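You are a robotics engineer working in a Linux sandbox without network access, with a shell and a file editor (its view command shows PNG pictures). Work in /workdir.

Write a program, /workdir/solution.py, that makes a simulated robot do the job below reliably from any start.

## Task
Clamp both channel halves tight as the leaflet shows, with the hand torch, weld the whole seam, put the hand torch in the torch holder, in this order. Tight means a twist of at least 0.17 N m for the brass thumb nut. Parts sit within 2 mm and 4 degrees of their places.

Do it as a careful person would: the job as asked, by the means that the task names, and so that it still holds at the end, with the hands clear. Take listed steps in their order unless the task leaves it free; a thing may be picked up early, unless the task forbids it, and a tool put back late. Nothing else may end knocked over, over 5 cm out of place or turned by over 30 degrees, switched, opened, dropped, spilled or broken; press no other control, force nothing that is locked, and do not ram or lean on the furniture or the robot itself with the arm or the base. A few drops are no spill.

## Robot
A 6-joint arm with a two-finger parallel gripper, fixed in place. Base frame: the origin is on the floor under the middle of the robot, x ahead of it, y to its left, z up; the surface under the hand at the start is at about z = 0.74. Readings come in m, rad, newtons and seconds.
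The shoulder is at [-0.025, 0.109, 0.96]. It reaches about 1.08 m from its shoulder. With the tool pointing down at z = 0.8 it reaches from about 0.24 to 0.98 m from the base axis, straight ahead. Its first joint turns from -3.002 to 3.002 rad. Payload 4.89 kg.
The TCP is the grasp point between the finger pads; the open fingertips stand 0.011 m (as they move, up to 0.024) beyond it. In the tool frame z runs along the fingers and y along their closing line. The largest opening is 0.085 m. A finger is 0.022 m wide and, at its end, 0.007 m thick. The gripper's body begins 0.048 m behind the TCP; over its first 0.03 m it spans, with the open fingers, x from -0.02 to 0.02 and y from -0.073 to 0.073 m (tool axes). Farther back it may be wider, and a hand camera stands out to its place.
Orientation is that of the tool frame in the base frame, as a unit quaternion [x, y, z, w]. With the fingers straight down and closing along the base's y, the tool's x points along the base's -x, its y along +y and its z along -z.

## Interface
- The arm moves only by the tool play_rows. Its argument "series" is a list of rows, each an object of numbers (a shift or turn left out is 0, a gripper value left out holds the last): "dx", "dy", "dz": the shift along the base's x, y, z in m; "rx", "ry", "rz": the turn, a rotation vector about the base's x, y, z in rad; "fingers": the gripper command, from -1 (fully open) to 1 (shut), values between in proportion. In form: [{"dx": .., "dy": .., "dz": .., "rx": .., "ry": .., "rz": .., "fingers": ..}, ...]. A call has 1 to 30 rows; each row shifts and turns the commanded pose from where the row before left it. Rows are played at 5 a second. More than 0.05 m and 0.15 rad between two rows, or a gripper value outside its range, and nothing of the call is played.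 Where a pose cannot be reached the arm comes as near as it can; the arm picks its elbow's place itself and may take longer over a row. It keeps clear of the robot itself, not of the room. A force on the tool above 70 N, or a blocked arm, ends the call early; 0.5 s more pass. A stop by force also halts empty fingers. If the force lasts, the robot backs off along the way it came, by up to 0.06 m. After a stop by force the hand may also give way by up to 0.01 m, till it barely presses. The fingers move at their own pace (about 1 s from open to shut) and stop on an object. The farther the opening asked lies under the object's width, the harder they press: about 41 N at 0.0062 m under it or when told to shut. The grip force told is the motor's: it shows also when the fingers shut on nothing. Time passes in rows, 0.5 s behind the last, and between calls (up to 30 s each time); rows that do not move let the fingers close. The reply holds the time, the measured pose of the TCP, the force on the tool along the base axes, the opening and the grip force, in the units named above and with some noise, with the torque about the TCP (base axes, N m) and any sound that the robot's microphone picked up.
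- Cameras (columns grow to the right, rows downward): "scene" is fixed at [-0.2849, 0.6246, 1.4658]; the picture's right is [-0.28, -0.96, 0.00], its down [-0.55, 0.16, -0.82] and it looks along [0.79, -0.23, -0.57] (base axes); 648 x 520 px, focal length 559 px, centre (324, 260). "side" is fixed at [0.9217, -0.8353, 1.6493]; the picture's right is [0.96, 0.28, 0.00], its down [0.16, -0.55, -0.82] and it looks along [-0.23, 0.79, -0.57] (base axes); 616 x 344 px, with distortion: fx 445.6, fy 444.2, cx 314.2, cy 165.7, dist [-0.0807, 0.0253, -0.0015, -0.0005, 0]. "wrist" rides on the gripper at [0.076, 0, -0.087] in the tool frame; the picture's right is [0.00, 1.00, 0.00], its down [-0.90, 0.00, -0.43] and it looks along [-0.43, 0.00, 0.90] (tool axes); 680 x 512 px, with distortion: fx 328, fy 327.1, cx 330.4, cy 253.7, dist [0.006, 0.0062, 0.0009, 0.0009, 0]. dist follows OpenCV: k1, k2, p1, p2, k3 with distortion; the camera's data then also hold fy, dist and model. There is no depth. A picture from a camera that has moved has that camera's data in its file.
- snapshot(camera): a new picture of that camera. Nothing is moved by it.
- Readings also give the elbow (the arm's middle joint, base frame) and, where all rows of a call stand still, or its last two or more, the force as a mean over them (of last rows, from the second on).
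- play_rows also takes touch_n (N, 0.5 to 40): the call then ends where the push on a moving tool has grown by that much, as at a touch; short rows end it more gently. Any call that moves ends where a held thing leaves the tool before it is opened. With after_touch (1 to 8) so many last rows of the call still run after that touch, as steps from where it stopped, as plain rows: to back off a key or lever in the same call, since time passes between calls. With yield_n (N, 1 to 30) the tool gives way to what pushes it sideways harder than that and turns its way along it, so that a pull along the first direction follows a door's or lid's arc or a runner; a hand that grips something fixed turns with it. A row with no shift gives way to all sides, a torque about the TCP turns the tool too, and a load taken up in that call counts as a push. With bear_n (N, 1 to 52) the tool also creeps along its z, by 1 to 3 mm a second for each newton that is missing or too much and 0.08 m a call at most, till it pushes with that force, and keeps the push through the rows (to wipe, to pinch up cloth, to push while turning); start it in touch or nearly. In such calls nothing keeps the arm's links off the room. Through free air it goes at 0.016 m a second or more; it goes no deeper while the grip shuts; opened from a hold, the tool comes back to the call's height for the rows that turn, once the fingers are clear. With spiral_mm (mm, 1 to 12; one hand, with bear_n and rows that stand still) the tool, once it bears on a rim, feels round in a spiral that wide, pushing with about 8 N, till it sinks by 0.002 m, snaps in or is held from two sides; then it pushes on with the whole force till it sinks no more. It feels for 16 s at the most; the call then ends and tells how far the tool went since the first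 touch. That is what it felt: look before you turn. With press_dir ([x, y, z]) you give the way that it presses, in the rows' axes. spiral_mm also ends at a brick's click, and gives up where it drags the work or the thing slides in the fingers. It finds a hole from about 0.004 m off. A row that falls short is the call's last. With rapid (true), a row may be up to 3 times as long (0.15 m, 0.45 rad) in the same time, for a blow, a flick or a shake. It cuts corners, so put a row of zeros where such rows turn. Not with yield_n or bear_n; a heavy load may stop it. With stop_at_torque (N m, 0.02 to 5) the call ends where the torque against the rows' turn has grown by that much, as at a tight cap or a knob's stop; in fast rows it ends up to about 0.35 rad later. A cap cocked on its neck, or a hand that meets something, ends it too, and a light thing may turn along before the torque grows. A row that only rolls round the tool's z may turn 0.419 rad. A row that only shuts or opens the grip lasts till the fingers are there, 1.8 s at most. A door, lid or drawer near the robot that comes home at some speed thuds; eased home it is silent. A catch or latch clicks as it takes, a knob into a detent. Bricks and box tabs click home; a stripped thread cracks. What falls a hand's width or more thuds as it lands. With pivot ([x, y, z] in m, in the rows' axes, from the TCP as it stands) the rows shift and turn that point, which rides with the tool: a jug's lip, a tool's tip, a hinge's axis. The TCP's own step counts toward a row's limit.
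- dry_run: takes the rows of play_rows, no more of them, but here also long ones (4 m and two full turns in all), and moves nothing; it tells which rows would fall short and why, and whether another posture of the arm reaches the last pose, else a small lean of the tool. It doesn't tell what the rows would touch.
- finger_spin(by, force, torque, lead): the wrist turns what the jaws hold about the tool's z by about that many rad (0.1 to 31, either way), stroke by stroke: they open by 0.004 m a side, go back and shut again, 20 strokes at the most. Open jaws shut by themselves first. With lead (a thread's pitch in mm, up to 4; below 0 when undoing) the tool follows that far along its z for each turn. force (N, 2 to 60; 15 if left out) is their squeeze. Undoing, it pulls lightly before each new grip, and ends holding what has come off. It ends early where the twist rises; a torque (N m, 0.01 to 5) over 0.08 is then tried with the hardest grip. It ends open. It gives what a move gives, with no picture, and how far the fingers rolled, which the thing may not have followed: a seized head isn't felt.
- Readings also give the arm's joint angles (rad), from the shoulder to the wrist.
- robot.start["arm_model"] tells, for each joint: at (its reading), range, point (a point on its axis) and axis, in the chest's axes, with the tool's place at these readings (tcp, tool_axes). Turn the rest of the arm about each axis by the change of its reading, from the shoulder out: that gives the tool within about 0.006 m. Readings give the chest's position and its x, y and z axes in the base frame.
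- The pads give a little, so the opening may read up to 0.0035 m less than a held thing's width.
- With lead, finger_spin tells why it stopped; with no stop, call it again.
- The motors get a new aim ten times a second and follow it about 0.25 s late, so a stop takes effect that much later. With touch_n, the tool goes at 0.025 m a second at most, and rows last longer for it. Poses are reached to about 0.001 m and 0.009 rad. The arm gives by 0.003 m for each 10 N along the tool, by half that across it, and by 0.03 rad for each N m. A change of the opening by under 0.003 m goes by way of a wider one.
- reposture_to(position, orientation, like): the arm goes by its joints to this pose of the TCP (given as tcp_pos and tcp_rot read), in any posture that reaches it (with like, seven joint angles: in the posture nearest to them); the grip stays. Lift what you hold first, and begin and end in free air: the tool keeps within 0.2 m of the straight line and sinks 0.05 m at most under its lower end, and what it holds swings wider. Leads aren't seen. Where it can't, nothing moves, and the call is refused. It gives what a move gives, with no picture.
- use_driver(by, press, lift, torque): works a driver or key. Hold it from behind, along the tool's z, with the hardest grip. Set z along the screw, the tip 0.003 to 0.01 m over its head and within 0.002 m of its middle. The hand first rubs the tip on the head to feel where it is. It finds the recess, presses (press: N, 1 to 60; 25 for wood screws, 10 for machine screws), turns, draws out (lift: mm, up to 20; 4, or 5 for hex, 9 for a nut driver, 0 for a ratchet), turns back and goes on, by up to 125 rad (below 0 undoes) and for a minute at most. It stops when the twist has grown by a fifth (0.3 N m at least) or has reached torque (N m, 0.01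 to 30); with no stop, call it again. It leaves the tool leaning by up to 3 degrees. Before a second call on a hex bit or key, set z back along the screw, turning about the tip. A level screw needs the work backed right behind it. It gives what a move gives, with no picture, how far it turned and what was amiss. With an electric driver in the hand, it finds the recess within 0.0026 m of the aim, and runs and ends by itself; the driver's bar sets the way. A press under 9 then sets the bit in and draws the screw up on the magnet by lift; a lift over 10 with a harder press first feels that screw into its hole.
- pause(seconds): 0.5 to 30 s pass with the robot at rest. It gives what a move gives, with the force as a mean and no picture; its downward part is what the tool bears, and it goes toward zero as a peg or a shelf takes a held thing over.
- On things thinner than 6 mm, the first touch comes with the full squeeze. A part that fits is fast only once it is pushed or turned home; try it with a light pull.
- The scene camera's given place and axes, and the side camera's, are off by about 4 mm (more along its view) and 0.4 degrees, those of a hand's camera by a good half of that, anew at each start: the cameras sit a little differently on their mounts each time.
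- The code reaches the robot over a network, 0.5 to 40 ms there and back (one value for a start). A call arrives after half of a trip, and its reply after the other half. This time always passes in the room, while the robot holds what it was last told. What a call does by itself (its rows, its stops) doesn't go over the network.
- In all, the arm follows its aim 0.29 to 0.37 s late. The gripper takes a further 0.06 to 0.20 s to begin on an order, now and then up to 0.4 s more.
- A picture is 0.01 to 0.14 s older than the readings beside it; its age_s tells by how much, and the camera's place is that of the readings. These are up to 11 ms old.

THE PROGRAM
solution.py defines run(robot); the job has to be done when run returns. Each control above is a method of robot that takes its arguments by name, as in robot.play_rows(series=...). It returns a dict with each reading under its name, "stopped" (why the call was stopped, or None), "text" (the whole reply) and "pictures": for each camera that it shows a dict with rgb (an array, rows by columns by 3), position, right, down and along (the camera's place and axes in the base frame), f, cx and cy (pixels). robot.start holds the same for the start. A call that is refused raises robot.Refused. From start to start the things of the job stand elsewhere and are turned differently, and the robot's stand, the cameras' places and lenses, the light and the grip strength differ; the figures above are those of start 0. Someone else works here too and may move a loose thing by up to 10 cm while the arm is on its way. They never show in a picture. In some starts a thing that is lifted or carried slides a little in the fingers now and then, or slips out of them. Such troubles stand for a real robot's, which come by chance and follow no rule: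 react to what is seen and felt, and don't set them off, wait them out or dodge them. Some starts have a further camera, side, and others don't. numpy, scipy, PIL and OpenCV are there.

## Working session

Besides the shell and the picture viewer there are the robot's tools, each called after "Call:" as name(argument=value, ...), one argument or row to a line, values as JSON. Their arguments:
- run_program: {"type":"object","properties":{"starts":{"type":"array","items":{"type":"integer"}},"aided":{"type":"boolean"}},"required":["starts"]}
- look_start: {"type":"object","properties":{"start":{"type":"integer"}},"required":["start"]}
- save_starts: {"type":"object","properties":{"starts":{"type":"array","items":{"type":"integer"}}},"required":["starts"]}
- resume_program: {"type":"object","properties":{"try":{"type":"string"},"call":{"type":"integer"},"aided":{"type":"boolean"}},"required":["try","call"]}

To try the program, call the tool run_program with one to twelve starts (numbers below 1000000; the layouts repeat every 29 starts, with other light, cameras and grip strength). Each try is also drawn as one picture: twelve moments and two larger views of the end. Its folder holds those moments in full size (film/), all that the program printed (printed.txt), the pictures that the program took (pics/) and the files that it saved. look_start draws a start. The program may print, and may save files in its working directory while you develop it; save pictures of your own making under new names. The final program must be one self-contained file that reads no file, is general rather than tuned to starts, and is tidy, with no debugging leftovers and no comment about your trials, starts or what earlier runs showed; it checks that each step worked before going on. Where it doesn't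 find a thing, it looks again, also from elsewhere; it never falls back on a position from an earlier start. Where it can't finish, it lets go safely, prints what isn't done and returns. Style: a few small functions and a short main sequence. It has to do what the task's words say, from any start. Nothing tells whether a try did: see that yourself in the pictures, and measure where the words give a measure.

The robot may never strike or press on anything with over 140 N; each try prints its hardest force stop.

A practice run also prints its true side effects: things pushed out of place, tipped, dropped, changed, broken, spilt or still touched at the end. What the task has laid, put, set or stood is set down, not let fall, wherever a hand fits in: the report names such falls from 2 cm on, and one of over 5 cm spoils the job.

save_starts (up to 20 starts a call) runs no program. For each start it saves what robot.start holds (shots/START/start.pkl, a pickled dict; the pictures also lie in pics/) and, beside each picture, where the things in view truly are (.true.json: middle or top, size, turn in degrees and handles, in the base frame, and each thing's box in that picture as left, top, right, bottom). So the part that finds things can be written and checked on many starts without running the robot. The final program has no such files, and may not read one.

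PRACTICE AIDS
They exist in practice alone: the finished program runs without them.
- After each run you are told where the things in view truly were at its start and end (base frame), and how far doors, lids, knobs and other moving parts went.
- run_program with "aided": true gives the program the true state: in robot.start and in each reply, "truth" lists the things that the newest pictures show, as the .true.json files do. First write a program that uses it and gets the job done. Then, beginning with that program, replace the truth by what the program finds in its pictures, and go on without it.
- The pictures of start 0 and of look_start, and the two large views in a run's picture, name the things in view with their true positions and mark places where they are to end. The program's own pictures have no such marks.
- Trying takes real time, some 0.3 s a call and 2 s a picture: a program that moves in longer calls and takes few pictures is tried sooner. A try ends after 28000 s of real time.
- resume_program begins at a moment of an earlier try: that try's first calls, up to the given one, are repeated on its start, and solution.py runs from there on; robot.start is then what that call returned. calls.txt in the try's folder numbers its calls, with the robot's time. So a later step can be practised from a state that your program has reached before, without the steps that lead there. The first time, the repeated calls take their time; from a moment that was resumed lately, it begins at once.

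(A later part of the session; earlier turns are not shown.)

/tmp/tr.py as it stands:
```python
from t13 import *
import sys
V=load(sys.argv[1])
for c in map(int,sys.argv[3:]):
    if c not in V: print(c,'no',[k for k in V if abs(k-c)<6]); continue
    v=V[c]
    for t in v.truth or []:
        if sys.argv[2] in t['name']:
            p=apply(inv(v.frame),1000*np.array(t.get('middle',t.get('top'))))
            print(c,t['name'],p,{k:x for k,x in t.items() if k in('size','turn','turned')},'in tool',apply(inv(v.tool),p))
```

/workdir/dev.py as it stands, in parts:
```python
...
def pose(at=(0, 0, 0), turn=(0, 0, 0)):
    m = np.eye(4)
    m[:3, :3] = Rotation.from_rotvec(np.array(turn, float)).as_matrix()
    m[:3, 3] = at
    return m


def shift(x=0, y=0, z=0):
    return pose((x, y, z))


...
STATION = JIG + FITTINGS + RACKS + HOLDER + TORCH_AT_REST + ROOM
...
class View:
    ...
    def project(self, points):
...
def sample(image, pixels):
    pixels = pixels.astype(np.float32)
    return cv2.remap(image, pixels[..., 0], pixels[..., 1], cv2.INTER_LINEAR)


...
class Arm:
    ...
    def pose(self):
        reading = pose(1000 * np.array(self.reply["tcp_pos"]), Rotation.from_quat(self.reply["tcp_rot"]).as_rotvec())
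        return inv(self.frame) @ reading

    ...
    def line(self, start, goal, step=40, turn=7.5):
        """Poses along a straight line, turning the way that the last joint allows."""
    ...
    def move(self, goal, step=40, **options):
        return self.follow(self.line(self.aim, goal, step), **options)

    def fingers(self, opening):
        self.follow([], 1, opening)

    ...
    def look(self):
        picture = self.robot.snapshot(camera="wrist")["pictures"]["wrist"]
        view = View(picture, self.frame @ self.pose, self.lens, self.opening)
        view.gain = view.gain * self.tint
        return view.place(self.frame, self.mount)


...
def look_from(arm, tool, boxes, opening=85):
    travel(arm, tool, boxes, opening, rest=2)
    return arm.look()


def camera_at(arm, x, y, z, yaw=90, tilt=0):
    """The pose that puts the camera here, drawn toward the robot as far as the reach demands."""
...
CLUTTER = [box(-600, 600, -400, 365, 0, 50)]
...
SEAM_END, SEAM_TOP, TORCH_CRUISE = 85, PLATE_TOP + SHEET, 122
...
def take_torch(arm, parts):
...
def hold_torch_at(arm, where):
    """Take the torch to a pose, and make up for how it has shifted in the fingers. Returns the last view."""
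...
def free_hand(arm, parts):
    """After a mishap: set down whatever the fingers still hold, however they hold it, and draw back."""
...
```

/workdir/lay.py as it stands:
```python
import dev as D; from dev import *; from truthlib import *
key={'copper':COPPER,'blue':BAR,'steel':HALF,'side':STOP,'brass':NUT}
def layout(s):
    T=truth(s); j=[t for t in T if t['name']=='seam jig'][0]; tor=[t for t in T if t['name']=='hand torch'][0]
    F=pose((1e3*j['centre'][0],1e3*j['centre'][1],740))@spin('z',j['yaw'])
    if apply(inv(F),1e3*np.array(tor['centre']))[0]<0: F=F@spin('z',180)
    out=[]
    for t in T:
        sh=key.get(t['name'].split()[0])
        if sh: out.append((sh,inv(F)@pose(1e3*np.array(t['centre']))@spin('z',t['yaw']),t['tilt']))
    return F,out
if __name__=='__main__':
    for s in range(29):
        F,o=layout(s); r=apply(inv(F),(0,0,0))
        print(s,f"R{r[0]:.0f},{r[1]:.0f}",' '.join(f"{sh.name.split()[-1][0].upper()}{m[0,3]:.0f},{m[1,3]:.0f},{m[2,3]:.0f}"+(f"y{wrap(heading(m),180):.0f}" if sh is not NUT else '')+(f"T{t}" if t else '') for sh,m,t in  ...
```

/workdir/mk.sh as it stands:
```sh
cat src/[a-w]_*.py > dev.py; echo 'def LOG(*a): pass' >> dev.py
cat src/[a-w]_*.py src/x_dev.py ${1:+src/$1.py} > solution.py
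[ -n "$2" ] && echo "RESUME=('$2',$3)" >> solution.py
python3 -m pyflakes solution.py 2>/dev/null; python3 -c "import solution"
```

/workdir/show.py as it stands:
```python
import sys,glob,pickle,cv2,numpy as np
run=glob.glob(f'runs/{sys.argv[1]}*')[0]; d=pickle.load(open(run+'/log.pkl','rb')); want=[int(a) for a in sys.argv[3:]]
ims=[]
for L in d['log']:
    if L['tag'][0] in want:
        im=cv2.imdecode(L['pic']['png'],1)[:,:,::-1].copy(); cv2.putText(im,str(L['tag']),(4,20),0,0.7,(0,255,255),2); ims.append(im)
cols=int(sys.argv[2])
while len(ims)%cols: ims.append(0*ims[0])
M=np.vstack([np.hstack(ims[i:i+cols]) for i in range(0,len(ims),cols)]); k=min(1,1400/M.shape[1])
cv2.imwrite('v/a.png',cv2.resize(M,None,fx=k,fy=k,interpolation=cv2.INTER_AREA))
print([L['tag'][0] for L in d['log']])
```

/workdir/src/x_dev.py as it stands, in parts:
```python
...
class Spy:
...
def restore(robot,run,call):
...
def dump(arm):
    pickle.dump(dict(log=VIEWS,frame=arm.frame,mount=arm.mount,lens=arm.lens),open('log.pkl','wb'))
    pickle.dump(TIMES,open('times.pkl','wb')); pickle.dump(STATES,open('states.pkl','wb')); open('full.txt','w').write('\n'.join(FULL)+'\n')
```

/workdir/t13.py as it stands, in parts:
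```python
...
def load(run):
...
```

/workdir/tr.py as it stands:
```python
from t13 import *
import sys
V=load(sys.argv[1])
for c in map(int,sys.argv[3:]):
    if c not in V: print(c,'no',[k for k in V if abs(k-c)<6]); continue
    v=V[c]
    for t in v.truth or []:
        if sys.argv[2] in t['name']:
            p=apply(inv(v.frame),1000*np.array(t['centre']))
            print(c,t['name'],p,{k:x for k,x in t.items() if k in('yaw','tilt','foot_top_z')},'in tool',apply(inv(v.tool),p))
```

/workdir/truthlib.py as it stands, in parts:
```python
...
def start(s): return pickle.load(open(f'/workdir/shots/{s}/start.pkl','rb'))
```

Call:
run_program(
  starts=[68,99,73,75,77,79],
  aided=true,
)

```text
start 68: the program ran to its end; ended at 899 s after 416 calls; force stops 0; side effects: none; picture: runs/031_start68/film.png
truly, at the start (base frame, m): copper backing bar middle [0.85, -0.1, 0.757], turned -90.0 degrees; side stop middle [0.639, -0.539, 0.751], turned -32.0 degrees; steel channel half middle [0.437, 0.135, 0.756], turned -127.0 degrees; blue hold-down bar middle [0.711, 0.23, 0.746], turned -85.0 degrees; side stop middle [0.55, -0.438, 0.751], turned -139.0 degrees; steel channel half middle [0.574, 0.106, 0.756], turned -102.0 degrees; blue hold-down bar middle [0.831, 0.18, 0.758], turned -90.0 degrees; brass thumb nut middle [0.679, -0.253, 0.749], turned 123.0 degrees; brass thumb nut middle [0.59, -0.171, 0.749], turned 95.0 degrees; brass thumb nut middle [0.597, -0.367, 0.749], turned -75.0 degrees; brass thumb nut middle [0.608, -0.135, 0.749], turned -99.0 degrees; hand torch middle [0.716, -0.445, 0.829], turned -90.0 degrees; seam jig middle [0.715, -0.1, 0.759], turned -90.0 degrees; torch holder top [0.695, -0.445, 0.747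], turned -90.0 degrees
truly, at the end (base frame, m): copper backing bar middle [0.715, -0.1, 0.75], turned -90.0 degrees; side stop middle [0.653, -0.1, 0.758], turned -90.0 degrees; steel channel half middle [0.687, -0.1, 0.771], turned 90.0 degrees; blue hold-down bar middle [0.69, -0.099, 0.764], turned 90.0 degrees; side stop middle [0.777, -0.1, 0.758], turned 90.0 degrees; steel channel half middle [0.743, -0.1, 0.771], turned -90.0 degrees; blue hold-down bar middle [0.738, -0.1, 0.764], turned 90.0 degrees; brass thumb nut middle [0.691, -0.205, 0.779], turned -63.0 degrees; brass thumb nut middle [0.739, 0.005, 0.779], turned -147.0 degrees; brass thumb nut middle [0.691, 0.005, 0.779], turned 30.0 degrees; brass thumb nut middle [0.739, -0.205, 0.779], turned -30.0 degrees; hand torch middle [0.717, -0.446, 0.829], turned -90.0 degrees; seam jig middle [0.715, -0.1, 0.759], turned -90.0 degrees; torch holder top [0.695, -0.445, 0.747], turned -90.0 degrees; hand torch cable middle [0.92, -0.334, 0.773]
[35] TROUBLE the copper backing bar is not in the fingers
[89] TROUBLE the channel half has moved

start 99: the program ran to its end; ended at 960 s after 447 calls; force stops 0; side effects: none; picture: runs/031_start99/film.png
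truly, at the start (base frame, m): copper backing bar middle [0.8, -0.25, 0.757], turned -90.0 degrees; side stop middle [0.892, -0.19, 0.751], turned 170.0 degrees; steel channel half middle [0.385, -0.157, 0.756], turned 97.0 degrees; blue hold-down bar middle [0.688, 0.036, 0.746], turned -85.0 degrees; side stop middle [0.494, -0.304, 0.751], turned -6.0 degrees; steel channel half middle [0.524, 0.044, 0.756], turned -119.0 degrees; blue hold-down bar middle [0.781, 0.03, 0.758], turned -90.0 degrees; brass thumb nut middle [0.566, -0.229, 0.749], turned 102.0 degrees; brass thumb nut middle [0.515, -0.212, 0.749], turned -115.0 degrees; brass thumb nut middle [0.653, -0.668, 0.749], turned 152.0 degrees; brass thumb nut middle [0.574, -0.549, 0.751], turned -171.0 degrees; hand torch middle [0.666, -0.595, 0.829], turned -90.0 degrees; seam jig middle [0.665, -0.25, 0.759], turned -90.0 degrees; torch holder top [0.645, -0.595, 0.747], turned -90.0 degrees
truly, at the end (base frame, m): copper backing bar middle [0.665, -0.25, 0.75], turned -90.0 degrees; side stop middle [0.603, -0.25, 0.758], turned 90.0 degrees; steel channel half middle [0.693, -0.25, 0.771], turned -90.0 degrees; blue hold-down bar middle [0.689, -0.25, 0.764], turned -90.0 degrees; side stop middle [0.727, -0.25, 0.758], turned -90.0 degrees; steel channel half middle [0.637, -0.25, 0.771], turned 90.0 degrees; blue hold-down bar middle [0.64, -0.25, 0.764], turned 90.0 degrees; brass thumb nut middle [0.689, -0.355, 0.779], turned -180.0 degrees; brass thumb nut middle [0.689, -0.145, 0.779], turned -37.0 degrees; brass thumb nut middle [0.641, -0.145, 0.779], turned -85.0 degrees; brass thumb nut middle [0.641, -0.355, 0.779], turned -64.0 degrees; hand torch middle [0.666, -0.595, 0.829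], turned -90.0 degrees; seam jig middle [0.665, -0.25, 0.759], turned -90.0 degrees; torch holder top [0.645, -0.595, 0.747], turned -90.0 degrees; hand torch cable middle [0.871, -0.483, 0.773]

start 73: the program ran to its end; ended at 1146 s after 510 calls; force stops 0; side effects: none; picture: runs/031_start73/film.png
truly, at the start (base frame, m): copper backing bar middle [0.601, 0.53, 0.757], turned -45.0 degrees; side stop middle [0.561, 0.135, 0.751], turned -95.0 degrees; steel channel half middle [0.253, 0.343, 0.756], turned -151.0 degrees; blue hold-down bar middle [0.353, 0.678, 0.758], turned -45.0 degrees; side stop middle [0.603, 0.319, 0.751], turned -132.0 degrees; steel channel half middle [0.291, 0.567, 0.756], turned 121.0 degrees; blue hold-down bar middle [0.39, 0.715, 0.758], turned -45.0 degrees; brass thumb nut middle [0.697, 0.347, 0.761], turned 176.0 degrees; brass thumb nut middle [0.681, 0.267, 0.761], turned 76.0 degrees; brass thumb nut middle [0.806, 0.151, 0.749], turned 112.0 degrees; brass thumb nut middle [0.705, 0.083, 0.749], turned 157.0 degrees; hand torch middle [0.75, 0.192, 0.829], turned -45.0 degrees; seam jig middle [0.506, 0.435, 0.759], turned -45.0 degrees; torch holder top [0.735, 0.177, 0.747], turned -45.0 degrees; hand torch cable middle [0.815, 0.438, 0.773]
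truly, at the end (base frame, m): copper backing bar middle [0.505, 0.435, 0.75], turned -45.0 degrees; side stop middle [0.461, 0.391, 0.758], turned 135.0 degrees; steel channel half middle [0.486, 0.415, 0.771], turned 135.0 degrees; blue hold-down bar middle [0.522, 0.452, 0.764], turned 135.0 degrees; side stop middle [0.55, 0.479, 0.758], turned 135.0 degrees; steel channel half middle [0.525, 0.454, 0.771], turned -45.0 degrees; blue hold-down bar middle [0.489, 0.418, 0.764], turned 135.0 degrees; brass thumb nut middle [0.597, 0.378, 0.779], turned -36.0 degrees; brass thumb nut middle [0.448, 0.526, 0.779], turned -159.0 degrees; brass thumb nut middle [0.563, 0.344, 0.779], turned -127.0 degrees; brass thumb nut middle [0.414, 0.492, 0.779], turned -11.0 degrees; hand torch middle [0.751, 0.193, 0.829], turned -45.0 degrees; seam jig middle [0.506, 0.435, 0.759], turned -45.0 degrees; torch holder top [0.735, 0.177, 0.747], turned -45.0 degrees; hand torch cable middle [0.816, 0.415, 0.773]
[305] TROUBLE stopped in row 5: the held thing left the tool; the commanded pose is now the measured one
[464] TROUBLE the torch was stopped: stopped in row 8: the held thing left the tool; the commanded pose is now the measured one

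start 75: the program ran to its end; ended at 943 s after 444 calls; force stops 0; side effects: none; picture: runs/031_start75/film.png
truly, at the start (base frame, m): copper backing bar middle [0.8, 0.15, 0.757], turned -90.0 degrees; side stop middle [0.51, -0.019, 0.751], turned 141.0 degrees; steel channel half middle [0.382, 0.333, 0.756], turned -91.0 degrees; blue hold-down bar middle [0.626, 0.495, 0.746], turned 87.0 degrees; side stop middle [0.893, 0.169, 0.751], turned -112.0 degrees; steel channel half middle [0.526, 0.459, 0.756], turned -110.0 degrees; blue hold-down bar middle [0.699, 0.493, 0.746], turned -100.0 degrees; brass thumb nut middle [0.702, -0.012, 0.751], turned -1.0 degrees; brass thumb nut middle [0.512, -0.108, 0.749], turned -2.0 degrees; brass thumb nut middle [0.553, 0.045, 0.749], turned 17.0 degrees; brass thumb nut middle [0.706, -0.063, 0.761], turned 144.0 degrees; hand torch middle [0.666, -0.195, 0.829], turned -90.0 degrees; seam jig middle [0.665, 0.15, 0.759], turned -90.0 degrees; torch holder top [0.645, -0.195, 0.747], turned -90.0 degrees
truly, at the end (base frame, m): copper backing bar middle [0.665, 0.15, 0.75], turned -90.0 degrees; side stop middle [0.602, 0.15, 0.758], turned -90.0 degrees; steel channel half middle [0.693, 0.151, 0.771], turned -90.0 degrees; blue hold-down bar middle [0.64, 0.149, 0.764], turned 90.0 degrees; side stop middle [0.727, 0.15, 0.758], turned -90.0 degrees; steel channel half middle [0.637, 0.15, 0.771], turned 90.0 degrees; blue hold-down bar middle [0.689, 0.149, 0.764], turned -90.0 degrees; brass thumb nut middle [0.689, 0.255, 0.779], turned 141.0 degrees; brass thumb nut middle [0.641, 0.255, 0.779], turned 144.0 degrees; brass thumb nut middle [0.689, 0.045, 0.779],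 turned 168.0 degrees; brass thumb nut middle [0.641, 0.045, 0.779], turned 23.0 degrees; hand torch middle [0.665, -0.194, 0.829], turned -90.0 degrees; seam jig middle [0.665, 0.15, 0.759], turned -90.0 degrees; torch holder top [0.645, -0.195, 0.747], turned -90.0 degrees; hand torch cable middle [0.871, -0.083, 0.773]
[292] TROUBLE the thumb nut is not where it was

start 77: the program ran to its end; ended at 994 s after 459 calls; force stops 0; side effects: none; picture: runs/031_start77/film.png
truly, at the start (base frame, m): copper backing bar middle [0.9, -0.1, 0.757], turned -90.0 degrees; side stop middle [0.572, -0.241, 0.751], turned -134.0 degrees; steel channel half middle [0.517, 0.15, 0.756], turned -10.0 degrees; blue hold-down bar middle [0.829, 0.18, 0.758], turned -90.0 degrees; side stop middle [0.63, -0.365, 0.751], turned -65.0 degrees; steel channel half middle [0.739, 0.219, 0.756], turned -85.0 degrees; blue hold-down bar middle [0.881, 0.18, 0.758], turned -90.0 degrees; brass thumb nut middle [0.621, -0.438, 0.749], turned 20.0 degrees; brass thumb nut middle [0.739, -0.536, 0.749], turned 125.0 degrees; brass thumb nut middle [0.618, -0.019, 0.749], turned 8.0 degrees; brass thumb nut middle [0.961, -0.153, 0.749], turned -72.0 degrees; hand torch middle [0.766, -0.445, 0.829], turned -90.0 degrees; seam jig middle [0.765, -0.1, 0.759], turned -90.0 degrees; torch holder top [0.745, -0.445, 0.747], turned -90.0 degrees
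truly, at the end (base frame, m): copper backing bar middle [0.765, -0.1, 0.75], turned -90.0 degrees; side stop middle [0.827, -0.1, 0.758], turned 90.0 degrees; steel channel half middle [0.737, -0.1, 0.771], turned 90.0 degrees; blue hold-down bar middle [0.789, -0.101, 0.764], turned 90.0 degrees; side stop middle [0.703, -0.1, 0.758], turned -90.0 degrees; steel channel half middle [0.793, -0.1, 0.771], turned -90.0 degrees; blue hold-down bar middle [0.74, -0.099, 0.764], turned 90.0 degrees; brass thumb nut middle [0.741, -0.205, 0.779], turned 144.0 degrees; brass thumb nut middle [0.741, 0.005, 0.779], turned -90.0 degrees; brass thumb nut middle [0.789, -0.205, 0.779], turned 171.0 degrees; brass thumb nut middle [0.789, 0.005, 0.779], turned 43.0 degrees; hand torch middle [0.766, -0.444, 0.829], turned -90.0 degrees; seam jig middle [0.765, -0.1, 0.759], turned -90.0 degrees; torch holder top [0.745, -0.445, 0.747], turned -90.0 degrees; hand torch cable middle [0.972, -0.333, 0.773]
[127] TROUBLE stopped in row 9: the held thing left the tool; the commanded pose is now the measured one
[163] TROUBLE stopped in row 11: the held thing left the tool; the commanded pose is now the measured one

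start 79: the program ran to its end; ended at 1015 s after 453 calls; force stops 0; side effects: none; picture: runs/031_start79/film.png
truly, at the start (base frame, m): copper backing bar middle [0.672, 0.53, 0.757], turned -45.0 degrees; side stop middle [0.598, 0.164, 0.751], turned -7.0 degrees; steel channel half middle [0.208, 0.589, 0.756], turned -118.0 degrees; blue hold-down bar middle [0.315, 0.417, 0.746], turned -62.0 degrees; side stop middle [0.866, 0.066, 0.751], turned -32.0 degrees; steel channel half middle [0.364, 0.633, 0.756], turned -49.0 degrees; blue hold-down bar middle [0.46, 0.715, 0.758], turned -45.0 degrees; brass thumb nut middle [0.474, 0.305, 0.749], turned -143.0 degrees; brass thumb nut middle [0.745, 0.312, 0.761], turned 176.0 degrees; brass thumb nut middle [0.716, 0.231, 0.761], turned -20.0 degrees; brass thumb nut middle [0.595, 0.415, 0.756], turned -33.0 degrees; hand torch middle [0.821, 0.192, 0.829], turned -45.0 degrees; seam jig middle [0.576, 0.435, 0.759], turned -45.0 degrees; torch holder top [0.806, 0.177, 0.747], turned -45.0 degrees
truly, at the end (base frame, m): copper backing bar middle [0.576, 0.435, 0.75], turned -45.0 degrees; side stop middle [0.62, 0.479, 0.758], turned -45.0 degrees; steel channel half middle [0.556, 0.415, 0.771], turned 135.0 degrees; blue hold-down bar middle [0.592, 0.452, 0.764], turned 135.0 degrees; side stop middle [0.532, 0.391, 0.758], turned 135.0 degrees; steel channel half middle [0.596, 0.455, 0.771], turned -45.0 degrees; blue hold-down bar middle [0.559, 0.418, 0.764], turned 135.0 degrees; brass thumb nut middle [0.668, 0.378, 0.779], turned -53.0 degrees; brass thumb nut middle [0.519, 0.526, 0.779], turned -62.0 degrees; brass thumb nut middle [0.634, 0.344, 0.779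], turned 98.0 degrees; brass thumb nut middle [0.485, 0.492, 0.779], turned 92.0 degrees; hand torch middle [0.821, 0.191, 0.829], turned -45.0 degrees; seam jig middle [0.576, 0.435, 0.759], turned -45.0 degrees; torch holder top [0.806, 0.177, 0.747], turned -45.0 degrees; hand torch cable middle [0.887, 0.416, 0.773]
```

```bash
cd /workdir; grep "^\[\(4[5-9][0-9]\|5[0-9][0-9]\)\]" runs/031_start73/full.txt | grep -v "align\|stroke\|stop_at\|nut gap\|still there" | cut -c1-220; python3 show.py 031_start73 3 457 462 468 470 472 481 2>&1 | tail -1 | tr ',' '\n' | tail -18 | tr '\n' ' '
```

```text
[455] == checkpoint weld the seam cpu 132.55 wall 1388.95 sim 1054.20
[457] torch home [-0.26 -0.25  0.    0.    0.    0.11] 0.96
[461] at grasp [-0.25 -0.18  0.95 -0.17  0.08 -0.06] [ 0.07 -0.5  -0.  ]
[462] gripped 35.90 [ 0.16 -0.14  0.4 ]
[463] offsets [ 0.46 -5.39  1.45 -1.88 -1.3 ]
[464]   > play_rows {} t 1070.20 F [-0.1, 0.4, 0.5] M [-0.05, 0.01, 0.02] w 0.00 | stopped in row 8: the held thing left the tool; the commanded pose is now the measured one
[464] TROUBLE the torch was stopped: stopped in row 8: the held thing left the tool; the commanded pose is now the measured one
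[474] torch home [ 0.52  0.06  0.    0.   -0.    0.14] 0.97
[479] at grasp [ 0.03  0.71 -0.75 -0.2   0.27  0.31] [ 0.42 -0.71 -0.  ]
[480] gripped 36.10 [ 0.26 -0.13  0.16]
[481] offsets [-1.09 -3.17  1.26 -1.81 -0.62]
[483] torch in hand [-0.1   1.02 -0.05  0.4   0.04  0.  ]
[486] torch in hand [ 0.14 -1.71  0.05 -0.68 -0.05  0.  ]
[491]   > play_rows {'touch_n': 2} t 1113.00 F [0.1, 0.0, -2.0] M [-0.04, -0.12, -0.16] w 0.04 | stopped in row 10: the force on the tool changed by as much as was asked; the commanded pose now lies on the row's line, as
[491] touch [85.68  0.93 17.89] [ 0.07  0.07 -2.  ]
[492]   > play_rows {'bear_n': 5, 'press_dir': [0, 0, -1]} t 1119.70 F [0.4, -1.9, 3.0] M [-0.37, -0.21, -0.07] w 0.04 | 
[492] pass [-85.42  -0.5   17.92] [ 1.62 -1.06  3.  ]
[495] torch in hand [ 0.06  0.01  0.01  0.01 -0.03 -0.  ]
[495] bare []
[495] == checkpoint put the torch in its holder cpu 133.57 wall 1470.37 sim 1123.10
[497] torch in hand [ 0.48  0.65 -0.03  0.25 -0.18 -0.  ]
[500] torch in hand [-0.34  1.03 -0.03  0.4   0.12 -0.  ]
[506]   > play_rows {'touch_n': 5} t 1141.90 F [-0.2, -0.3, -3.1] M [0.08, -0.03, -0.03] w 0.04 | stopped in row 9: the force on the tool changed by as much as was asked; the commanded pose now lies on the row's line, as
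[506] torch down [-0.13  1.17  0.11  0.6  -0.15 -0.08] [ 0.07 -0.35 -3.1 ]
[509] torch home [0.04 0.5  0.   0.   0.   0.24] 0.97
 410  423  434  447  455  457  463  468  470  472  474  481  483  486  495  497  500  509] 
```

View /workdir/runs/031_start73/film.png

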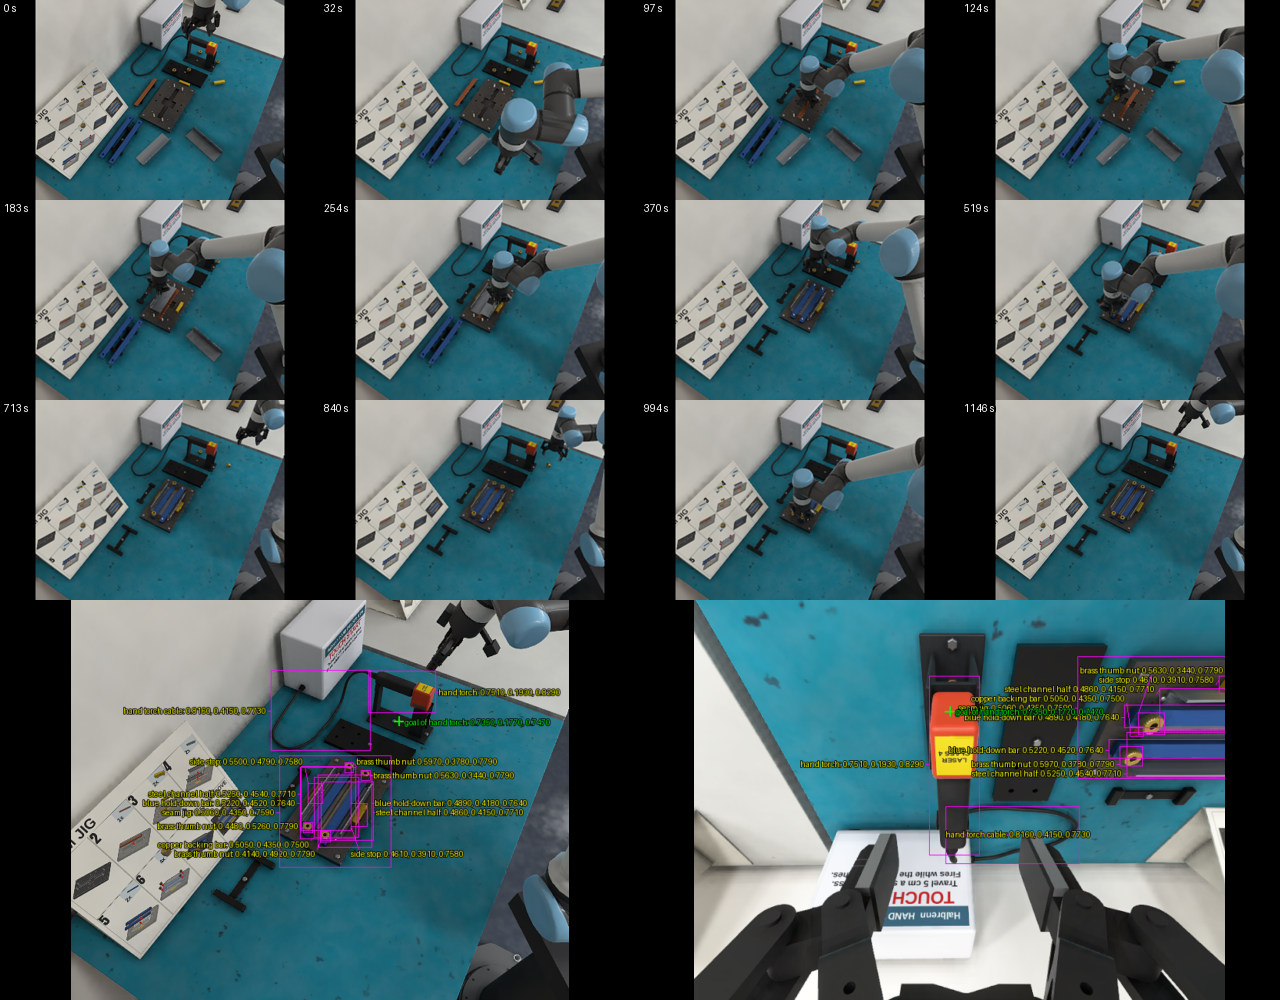

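```bash
cd /workdir && cat > t33.py <<'EOF'
import glob,re,pickle
tot=0;drops=0;tl=0
for f in sorted(glob.glob('runs/0[23]*/full.txt')):
    if '026_' in f or '028_' in f: continue
    try: T={c:t for c,n,w,t in pickle.load(open(f.replace('full.txt','times.pkl'),'rb'))}
    except Exception: continue
    g=None;out=[];n=0
    for l in open(f):
        m=re.match(r'\[(\d+)\] (.*)',l)
        if not m: continue
        c,s=int(m[1]),m[2]
        if s.startswith('gripped'): g=c;w=s.split()[1]; n+=1
        if s.startswith('TROUBLE') and ('left the tool' in s or 'not in the fingers' in s) and g in T and c in T:
            out.append(f'w{float(w):.0f}:{T[c]-T[g]:.0f}s')
    tot+=n;drops+=len(out); print(f.split('/')[1],n,out)
print(tot,drops)
EOF
python3 t33.py
```

```text
020_start43 0 []
021_start43 0 []
022_start42 0 []
023_start31 0 []
023_start49 0 []
024_start34 0 []
024_start38 0 []
024_start53 0 []
025_start38 0 []
027_start29 16 ['w22:4s', 'w22:6s']
027_start45 13 []
027_start52 17 ['w22:6s']
027_start54 12 ['w22:2s', 'w21:2s', 'w19:4s']
029_start59 28 ['w3:4s', 'w22:4s', 'w22:6s', 'w21:2s', 'w22:5s', 'w21:4s']
029_start64 21 ['w14:4s', 'w22:4s', 'w22:4s', 'w22:6s']
029_start69 17 []
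029_start83 18 ['w22:4s']
030_start61 14 []
030_start62 13 []
030_start65 14 []
030_start66 18 ['w60:8s', 'w3:5s', 'w22:2s']
030_start70 10 []
030_start76 19 ['w22:4s']
031_start68 13 ['w20:2s']
031_start73 16 ['w22:4s', 'w36:2s']
031_start75 14 []
031_start77 16 ['w22:4s', 'w22:4s']
031_start79 13 []
031_start99 16 []
318 26
```

```bash
cd /workdir && cat > src/y_tmp.py <<'EOF'
def run(robot):
    robot=Spy(robot); arm,parts=restore(robot,'031_start73',455); arm.told_aim=arm.frame@arm.pose
    try:
        for dx in (0,0,-60):
            take_torch(arm,parts); now=arm.pose@arm.held.grip
            hold_torch_at(arm,shift(*now[:2,3],TORCH_CRUISE))
            if dx: arm.move(shift(dx,-dx/5)@arm.aim,25)
            arm.held=None; arm.fingers(60); arm.move(shift(z=40)@arm.aim,rest=6); arm.look()
            robot.snapshot(camera='scene')
    except Trouble as e: print(e)
    finally:
        for yaw in (90,150):
            with contextlib.suppress(Trouble): look_from(arm,camera_at(arm,260,-60,330,yaw),STATION+CLUTTER)
        dump(arm)
EOF
sh mk.sh y_tmp
```

```text
(no output)
```

Call:
resume_program(
  try="031_start73",
  call=455,
  aided=true,
)

```text
start 73: the program ran to its end; ended at 1075 s after 11 calls; force stops 0; side effects: none; picture: runs/032_start73/film.png
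truly, at the start (base frame, m): copper backing bar middle [0.601, 0.53, 0.757], turned -45.0 degrees; side stop middle [0.561, 0.135, 0.751], turned -95.0 degrees; steel channel half middle [0.253, 0.343, 0.756], turned -151.0 degrees; blue hold-down bar middle [0.353, 0.678, 0.758], turned -45.0 degrees; side stop middle [0.603, 0.319, 0.751], turned -132.0 degrees; steel channel half middle [0.291, 0.567, 0.756], turned 121.0 degrees; blue hold-down bar middle [0.39, 0.715, 0.758], turned -45.0 degrees; brass thumb nut middle [0.697, 0.347, 0.761], turned 176.0 degrees; brass thumb nut middle [0.681, 0.267, 0.761], turned 76.0 degrees; brass thumb nut middle [0.806, 0.151, 0.749], turned 112.0 degrees; brass thumb nut middle [0.705, 0.083, 0.749], turned 157.0 degrees; hand torch middle [0.75, 0.192, 0.829], turned -45.0 degrees; seam jig middle [0.506, 0.435, 0.759], turned -45.0 degrees; torch holder top [0.735, 0.177, 0.747], turned -45.0 degrees; hand torch cable middle [0.815, 0.438, 0.773]
truly, at the end (base frame, m): copper backing bar middle [0.505, 0.435, 0.75], turned -45.0 degrees; side stop middle [0.461, 0.391, 0.758], turned 135.0 degrees; steel channel half middle [0.486, 0.415, 0.771], turned 135.0 degrees; blue hold-down bar middle [0.522, 0.452, 0.764], turned 135.0 degrees; side stop middle [0.55, 0.479, 0.758], turned 135.0 degrees; steel channel half middle [0.526, 0.454, 0.771], turned -45.0 degrees; blue hold-down bar middle [0.489, 0.418, 0.764], turned 135.0 degrees; brass thumb nut middle [0.597, 0.378, 0.779], turned -36.0 degrees; brass thumb nut middle [0.448, 0.526, 0.779], turned -159.0 degrees; brass thumb nut middle [0.563, 0.344, 0.779], turned -127.0 degrees; brass thumb nut middle [0.414, 0.492, 0.779], turned -11.0 degrees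; hand torch middle [0.751, 0.194, 0.829], turned -45.0 degrees; seam jig middle [0.506, 0.435, 0.759], turned -45.0 degrees; torch holder top [0.735, 0.177, 0.747], turned -45.0 degrees; hand torch cable middle [0.815, 0.439, 0.773]
the torch was stopped: stopped in row 8: the held thing left the tool; the commanded pose is now the measured one
```

```bash
cd /workdir && cat > src/y_tmp.py <<'EOF'
def run(robot):
    robot=Spy(robot); arm,parts=restore(robot,'031_start73',455); arm.told_aim=arm.frame@arm.pose
    def up(arm,parts):
        take_torch(arm,parts); now=arm.pose@arm.held.grip
        hold_torch_at(arm,shift(*now[:2,3],TORCH_CRUISE))
    try:
        for dx in (0,0,0,-60):
            try: up(arm,parts)
            except Trouble as e:
                print(e); free_hand(arm,parts); continue
            if dx: arm.move(shift(dx,-dx/5)@arm.aim,25)
            arm.held=None; arm.fingers(60); arm.move(shift(z=40)@arm.aim,rest=6); arm.look(); print('dropped',dx,CALLS[0])
            robot.snapshot(camera='scene')
    except Trouble as e: print(e)
    finally:
        for yaw in (90,150):
            with contextlib.suppress(Trouble): look_from(arm,camera_at(arm,260,-60,330,yaw),STATION+CLUTTER)
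        dump(arm)
EOF
sh mk.sh y_tmp
```

```text
(no output)
```

Call:
resume_program(
  try="031_start73",
  call=455,
  aided=true,
)

```text
start 73: the program ran to its end; ended at 1090 s after 28 calls; force stops 0; side effects: none; picture: runs/033_start73/film.png
truly, at the start (base frame, m): copper backing bar middle [0.601, 0.53, 0.757], turned -45.0 degrees; side stop middle [0.561, 0.135, 0.751], turned -95.0 degrees; steel channel half middle [0.253, 0.343, 0.756], turned -151.0 degrees; blue hold-down bar middle [0.353, 0.678, 0.758], turned -45.0 degrees; side stop middle [0.603, 0.319, 0.751], turned -132.0 degrees; steel channel half middle [0.291, 0.567, 0.756], turned 121.0 degrees; blue hold-down bar middle [0.39, 0.715, 0.758], turned -45.0 degrees; brass thumb nut middle [0.697, 0.347, 0.761], turned 176.0 degrees; brass thumb nut middle [0.681, 0.267, 0.761], turned 76.0 degrees; brass thumb nut middle [0.806, 0.151, 0.749], turned 112.0 degrees; brass thumb nut middle [0.705, 0.083, 0.749], turned 157.0 degrees; hand torch middle [0.75, 0.192, 0.829], turned -45.0 degrees; seam jig middle [0.506, 0.435, 0.759], turned -45.0 degrees; torch holder top [0.735, 0.177, 0.747], turned -45.0 degrees; hand torch cable middle [0.815, 0.438, 0.773]
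truly, at the end (base frame, m): copper backing bar middle [0.505, 0.435, 0.75], turned -45.0 degrees; side stop middle [0.461, 0.391, 0.758], turned 135.0 degrees; steel channel half middle [0.486, 0.415, 0.771], turned 135.0 degrees; blue hold-down bar middle [0.522, 0.452, 0.764], turned 135.0 degrees; side stop middle [0.55, 0.479, 0.758], turned 135.0 degrees; steel channel half middle [0.526, 0.454, 0.771], turned -45.0 degrees; blue hold-down bar middle [0.489, 0.418, 0.764], turned 135.0 degrees; brass thumb nut middle [0.597, 0.378, 0.779], turned -36.0 degrees; brass thumb nut middle [0.448, 0.526, 0.779], turned -159.0 degrees; brass thumb nut middle [0.563, 0.344, 0.779], turned -127.0 degrees; brass thumb nut middle [0.414, 0.492, 0.779], turned -11.0 degrees; hand torch middle [0.794, 0.254, 0.832], turned -68.0 degrees; seam jig middle [0.506, 0.435, 0.759], turned -45.0 degrees; torch holder top [0.735, 0.177, 0.747], turned -45.0 degrees; hand torch cable middle [0.837, 0.444, 0.768]
dropped 0 466
the torch does not sit in its holder
the torch does not sit in its holder
the torch does not sit in its holder
```

```bash
cd /workdir && python3 show.py 033_start73 2 466 469 481 483 2>&1 | tail -1; python3 tr.py 033_start73 "hand torch" 457 463 465 466 467 468 469 470 | cut -c1-170; ls runs/033_start73/pics | tail -20 | tr '\n' ' '
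```

```text
[457, 461, 463, 466, 469, 473, 477, 481, 483]
457 hand torch [344.562   0.63   89.795] {'yaw': -45.0, 'tilt': 0, 'foot_top_z': [0.755, 0.903]} in tool [-33.777   0.248 138.876]
457 hand torch cable [216.913 220.742  33.817] {} in tool [-220.216  128.087  268.394]
463 hand torch [342.408  -0.103 195.794] {'yaw': -45.0, 'tilt': 1, 'foot_top_z': [0.86, 1.01]} in tool [-33.456   0.322  79.29 ]
463 hand torch cable [226.067 204.452  79.815] {} in tool [-187.074  116.759  257.258]
465 no [461, 463, 466, 469]
466 hand torch [331.942  75.601  92.812] {'yaw': -68.0, 'tilt': 13, 'foot_top_z': [0.739, 0.924]} in tool [-55.068   9.684 238.642]
466 hand torch cable [228.257 240.526  28.826] {} in tool [-188.363  113.378  354.94 ]
467 no [463, 466, 469]
468 no [463, 466, 469, 473]
469 hand torch [331.942  75.601  92.812] {'yaw': -68.0, 'tilt': 13, 'foot_top_z': [0.739, 0.924]} in tool [-106.412   12.175  162.252]
469 hand torch cable [228.257 240.526  28.826] {} in tool [-239.626  115.583  278.895]
470 no [466, 469, 473]
511_wrist.json 511_wrist.png 515_wrist.json 515_wrist.png 517_wrist.json 517_wrist.png 520_wrist.json 520_wrist.png 521_scene.json 521_scene.png 523_wrist.json 523_wrist.png 527_wrist.json 527_wrist.png 531_wrist.json 531_wrist.png 535_wrist.json 535_wrist.png 537_wrist.json 537_wrist.png 
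```

View /workdir/v/a.png

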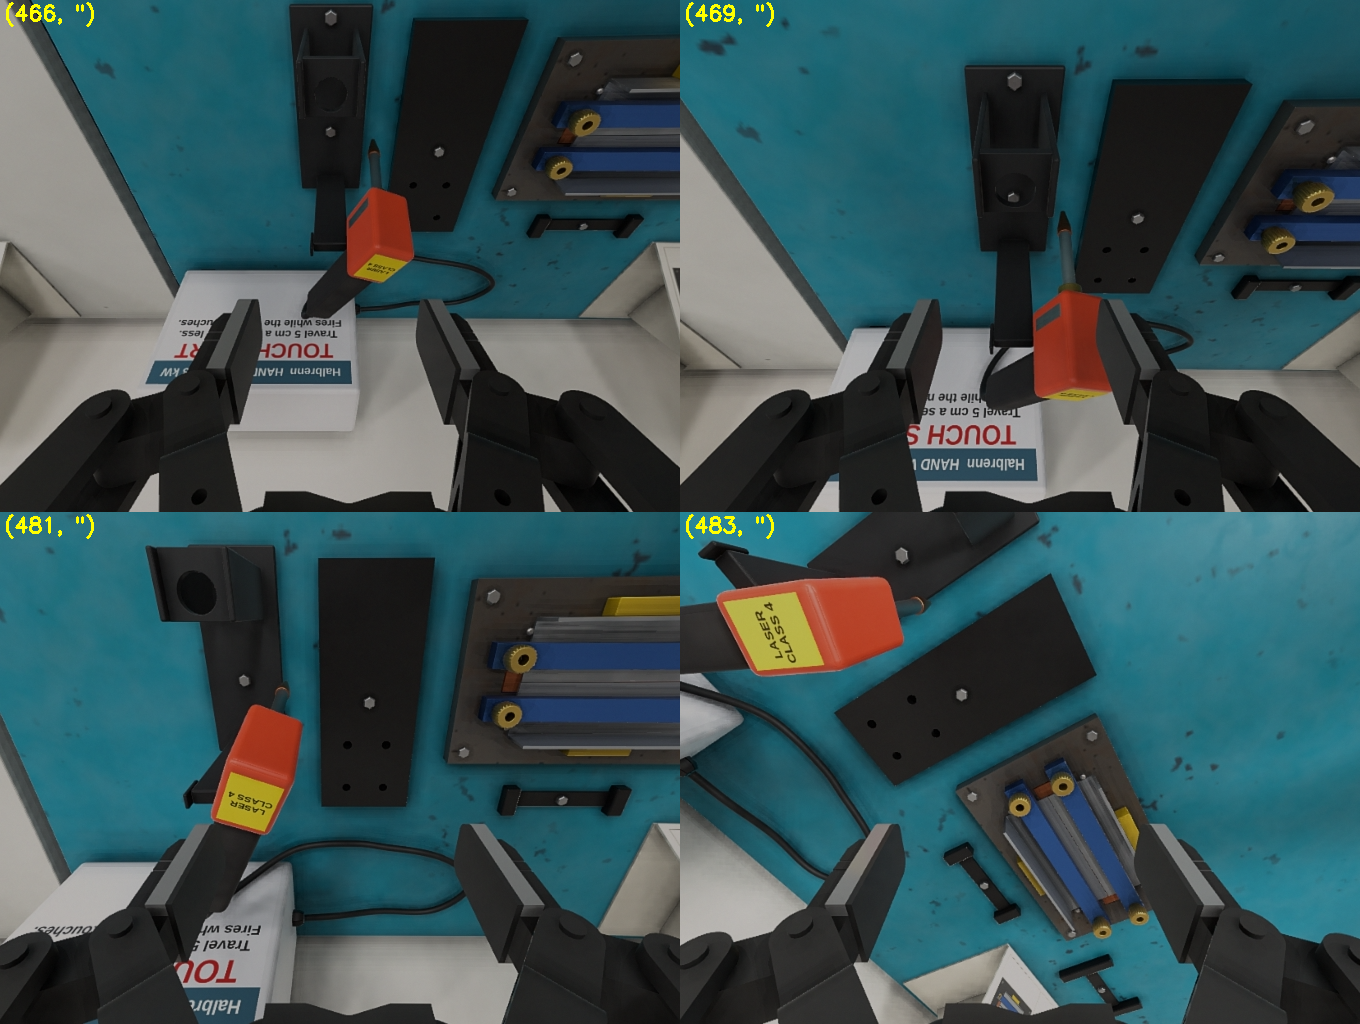

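```bash
cd /workdir && cat > src/y_tmp.py <<'EOF'
def run(robot):
    robot=Spy(robot); arm,parts=restore(robot,'031_start73',455); arm.told_aim=arm.frame@arm.pose
    print([t for t in robot.start['truth'] if 'torch' in t['name']],arm.flange,arm.wrist,arm.upper,arm.fore,arm.offset)
    try:
        take_torch(arm,parts); now=arm.pose@arm.held.grip
        hold_torch_at(arm,shift(*now[:2,3],TORCH_CRUISE))
        arm.move(shift(-150,30)@arm.aim,25)
        arm.held=None; arm.fingers(60); arm.move(shift(z=40)@arm.aim,rest=6); arm.look(); print('dropped',CALLS[0])
    except Trouble as e: print(e)
    finally:
        for x,y,z,yaw in ((300,-80,400,90),(100,-80,400,90),(220,40,380,180),(200,0,250,90),(200,0,250,0)):
            with contextlib.suppress(Trouble): look_from(arm,camera_at(arm,x,y,z,yaw),STATION+CLUTTER)
        dump(arm)
EOF
sh mk.sh y_tmp
```

```text
(no output)
```

Call:
resume_program(
  try="031_start73",
  call=455,
  aided=true,
)

```text
start 73: the program ran to its end; ended at 1092 s after 25 calls; force stops 0; side effects: none; picture: runs/034_start73/film.png
truly, at the start (base frame, m): copper backing bar middle [0.601, 0.53, 0.757], turned -45.0 degrees; side stop middle [0.561, 0.135, 0.751], turned -95.0 degrees; steel channel half middle [0.253, 0.343, 0.756], turned -151.0 degrees; blue hold-down bar middle [0.353, 0.678, 0.758], turned -45.0 degrees; side stop middle [0.603, 0.319, 0.751], turned -132.0 degrees; steel channel half middle [0.291, 0.567, 0.756], turned 121.0 degrees; blue hold-down bar middle [0.39, 0.715, 0.758], turned -45.0 degrees; brass thumb nut middle [0.697, 0.347, 0.761], turned 176.0 degrees; brass thumb nut middle [0.681, 0.267, 0.761], turned 76.0 degrees; brass thumb nut middle [0.806, 0.151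, 0.749], turned 112.0 degrees; brass thumb nut middle [0.705, 0.083, 0.749], turned 157.0 degrees; hand torch middle [0.75, 0.192, 0.829], turned -45.0 degrees; seam jig middle [0.506, 0.435, 0.759], turned -45.0 degrees; torch holder top [0.735, 0.177, 0.747], turned -45.0 degrees; hand torch cable middle [0.815, 0.438, 0.773]
truly, at the end (base frame, m): copper backing bar middle [0.505, 0.435, 0.75], turned -45.0 degrees; side stop middle [0.461, 0.391, 0.758], turned 135.0 degrees; steel channel half middle [0.486, 0.415, 0.771], turned 135.0 degrees; blue hold-down bar middle [0.522, 0.452, 0.764], turned 135.0 degrees; side stop middle [0.55, 0.479, 0.758], turned 135.0 degrees; steel channel half middle [0.526, 0.454, 0.771], turned -45.0 degrees; blue hold-down bar middle [0.489, 0.418, 0.764], turned 135.0 degrees; brass thumb nut middle [0.597, 0.378, 0.779], turned -36.0 degrees; brass thumb nut middle [0.448, 0.526, 0.779], turned -159.0 degrees; brass thumb nut middle [0.563, 0.344, 0.779], turned -127.0 degrees; brass thumb nut middle [0.414, 0.492, 0.779], turned -11.0 degrees; hand torch middle [0.734, 0.347, 0.768], turned 164.0 degrees; seam jig middle [0.506, 0.435, 0.759], turned -45.0 degrees; torch holder top [0.735, 0.177, 0.747], turned -45.0 degrees; hand torch cable middle [0.832, 0.456, 0.756]
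[{'name': 'hand torch', 'centre': [0.75, 0.192, 0.829], 'size': [0.036, 0.182, 0.148], 'yaw': -45.0, 'tilt': 0, 'foot_top_z': [0.755, 0.903]}, {'name': 'hand torch cable', 'centre': [0.815, 0.438, 0.773], 'corners': [[0.732, 0.543, 0.744], [0.815, 0.257, 0.883], [0.919, 0.431, 0.775], [0.808, 0.567, 0.744]], 'top_z': 0.884}] 241.99284999999995 99.97960000000002 424.9915786912507 391.9449959616006 134.02455999999998
dropped 470
```

```bash
cd /workdir && R=$(ls runs | tail -1); python3 show.py $R 3 466 468 470 472 474 476 2>&1 | tail -1; python3 tr.py $R "hand torch" 470 | cut -c1-170
```

```text
[457, 464, 466, 470, 472, 474, 476, 478, 480]
470 hand torch [223.808  99.111  28.786] {'yaw': 164.0, 'tilt': 90, 'foot_top_z': [0.747, 0.79]} in tool [-23.915 -26.673 298.487]
470 hand torch cable [216.247 245.496  16.824] {} in tool [-156.623  -18.705  361.369]
```

View /workdir/v/a.png

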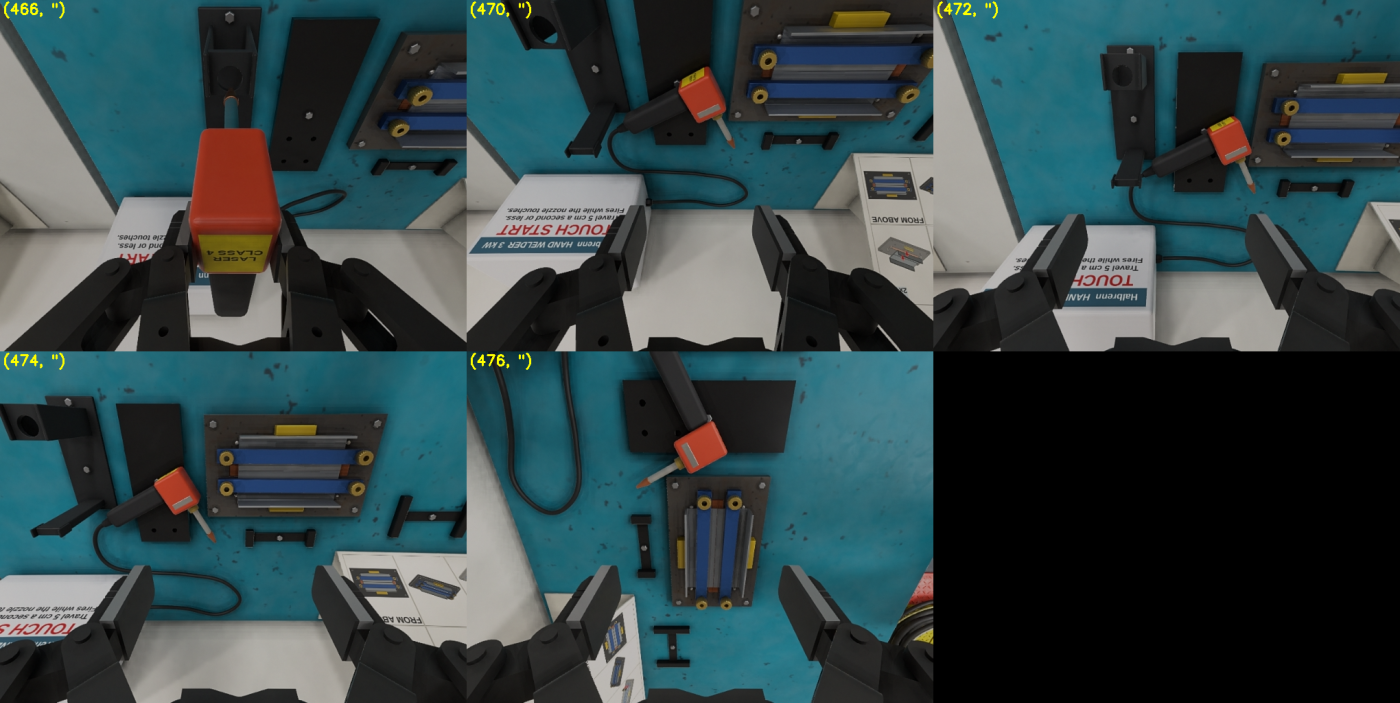

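```bash
cd /workdir && cat > t34.py <<'EOF'
from t13 import *
V=load('034_start73'); ims=[]
for c,z in ((478,30),(476,30)):
    v=V[c]; xs,ys=np.arange(110,360,0.36),np.arange(200,-10,-0.36)
    g=np.stack(np.broadcast_arrays(xs[None],ys[:,None],z),-1).astype(float)
    im=np.clip(255*(sample(v.rgb,v.project(g))/200)**0.6,0,255).astype(np.uint8)[...,::-1].copy()
    for x in range(120,360,20): cv2.line(im,(int((x-110)/.36),0),(int((x-110)/.36),8),(255,255,255)); cv2.putText(im,str(x),(int((x-110)/.36)-10,20),0,.35,(255,255,255))
    for y in range(0,200,20): cv2.line(im,(0,int((200-y)/.36)),(8,int((200-y)/.36)),(255,255,255)); cv2.putText(im,str(y),(10,int((200-y)/.36)+4),0,.35,(255,255,255))
    ims.append(im); print(v.eye)
cv2.imwrite('v/a.png',np.hstack(ims))
EOF
python3 t34.py
```

```text
[204.084  -1.905 246.525]
[221.862  41.799 379.797]
```

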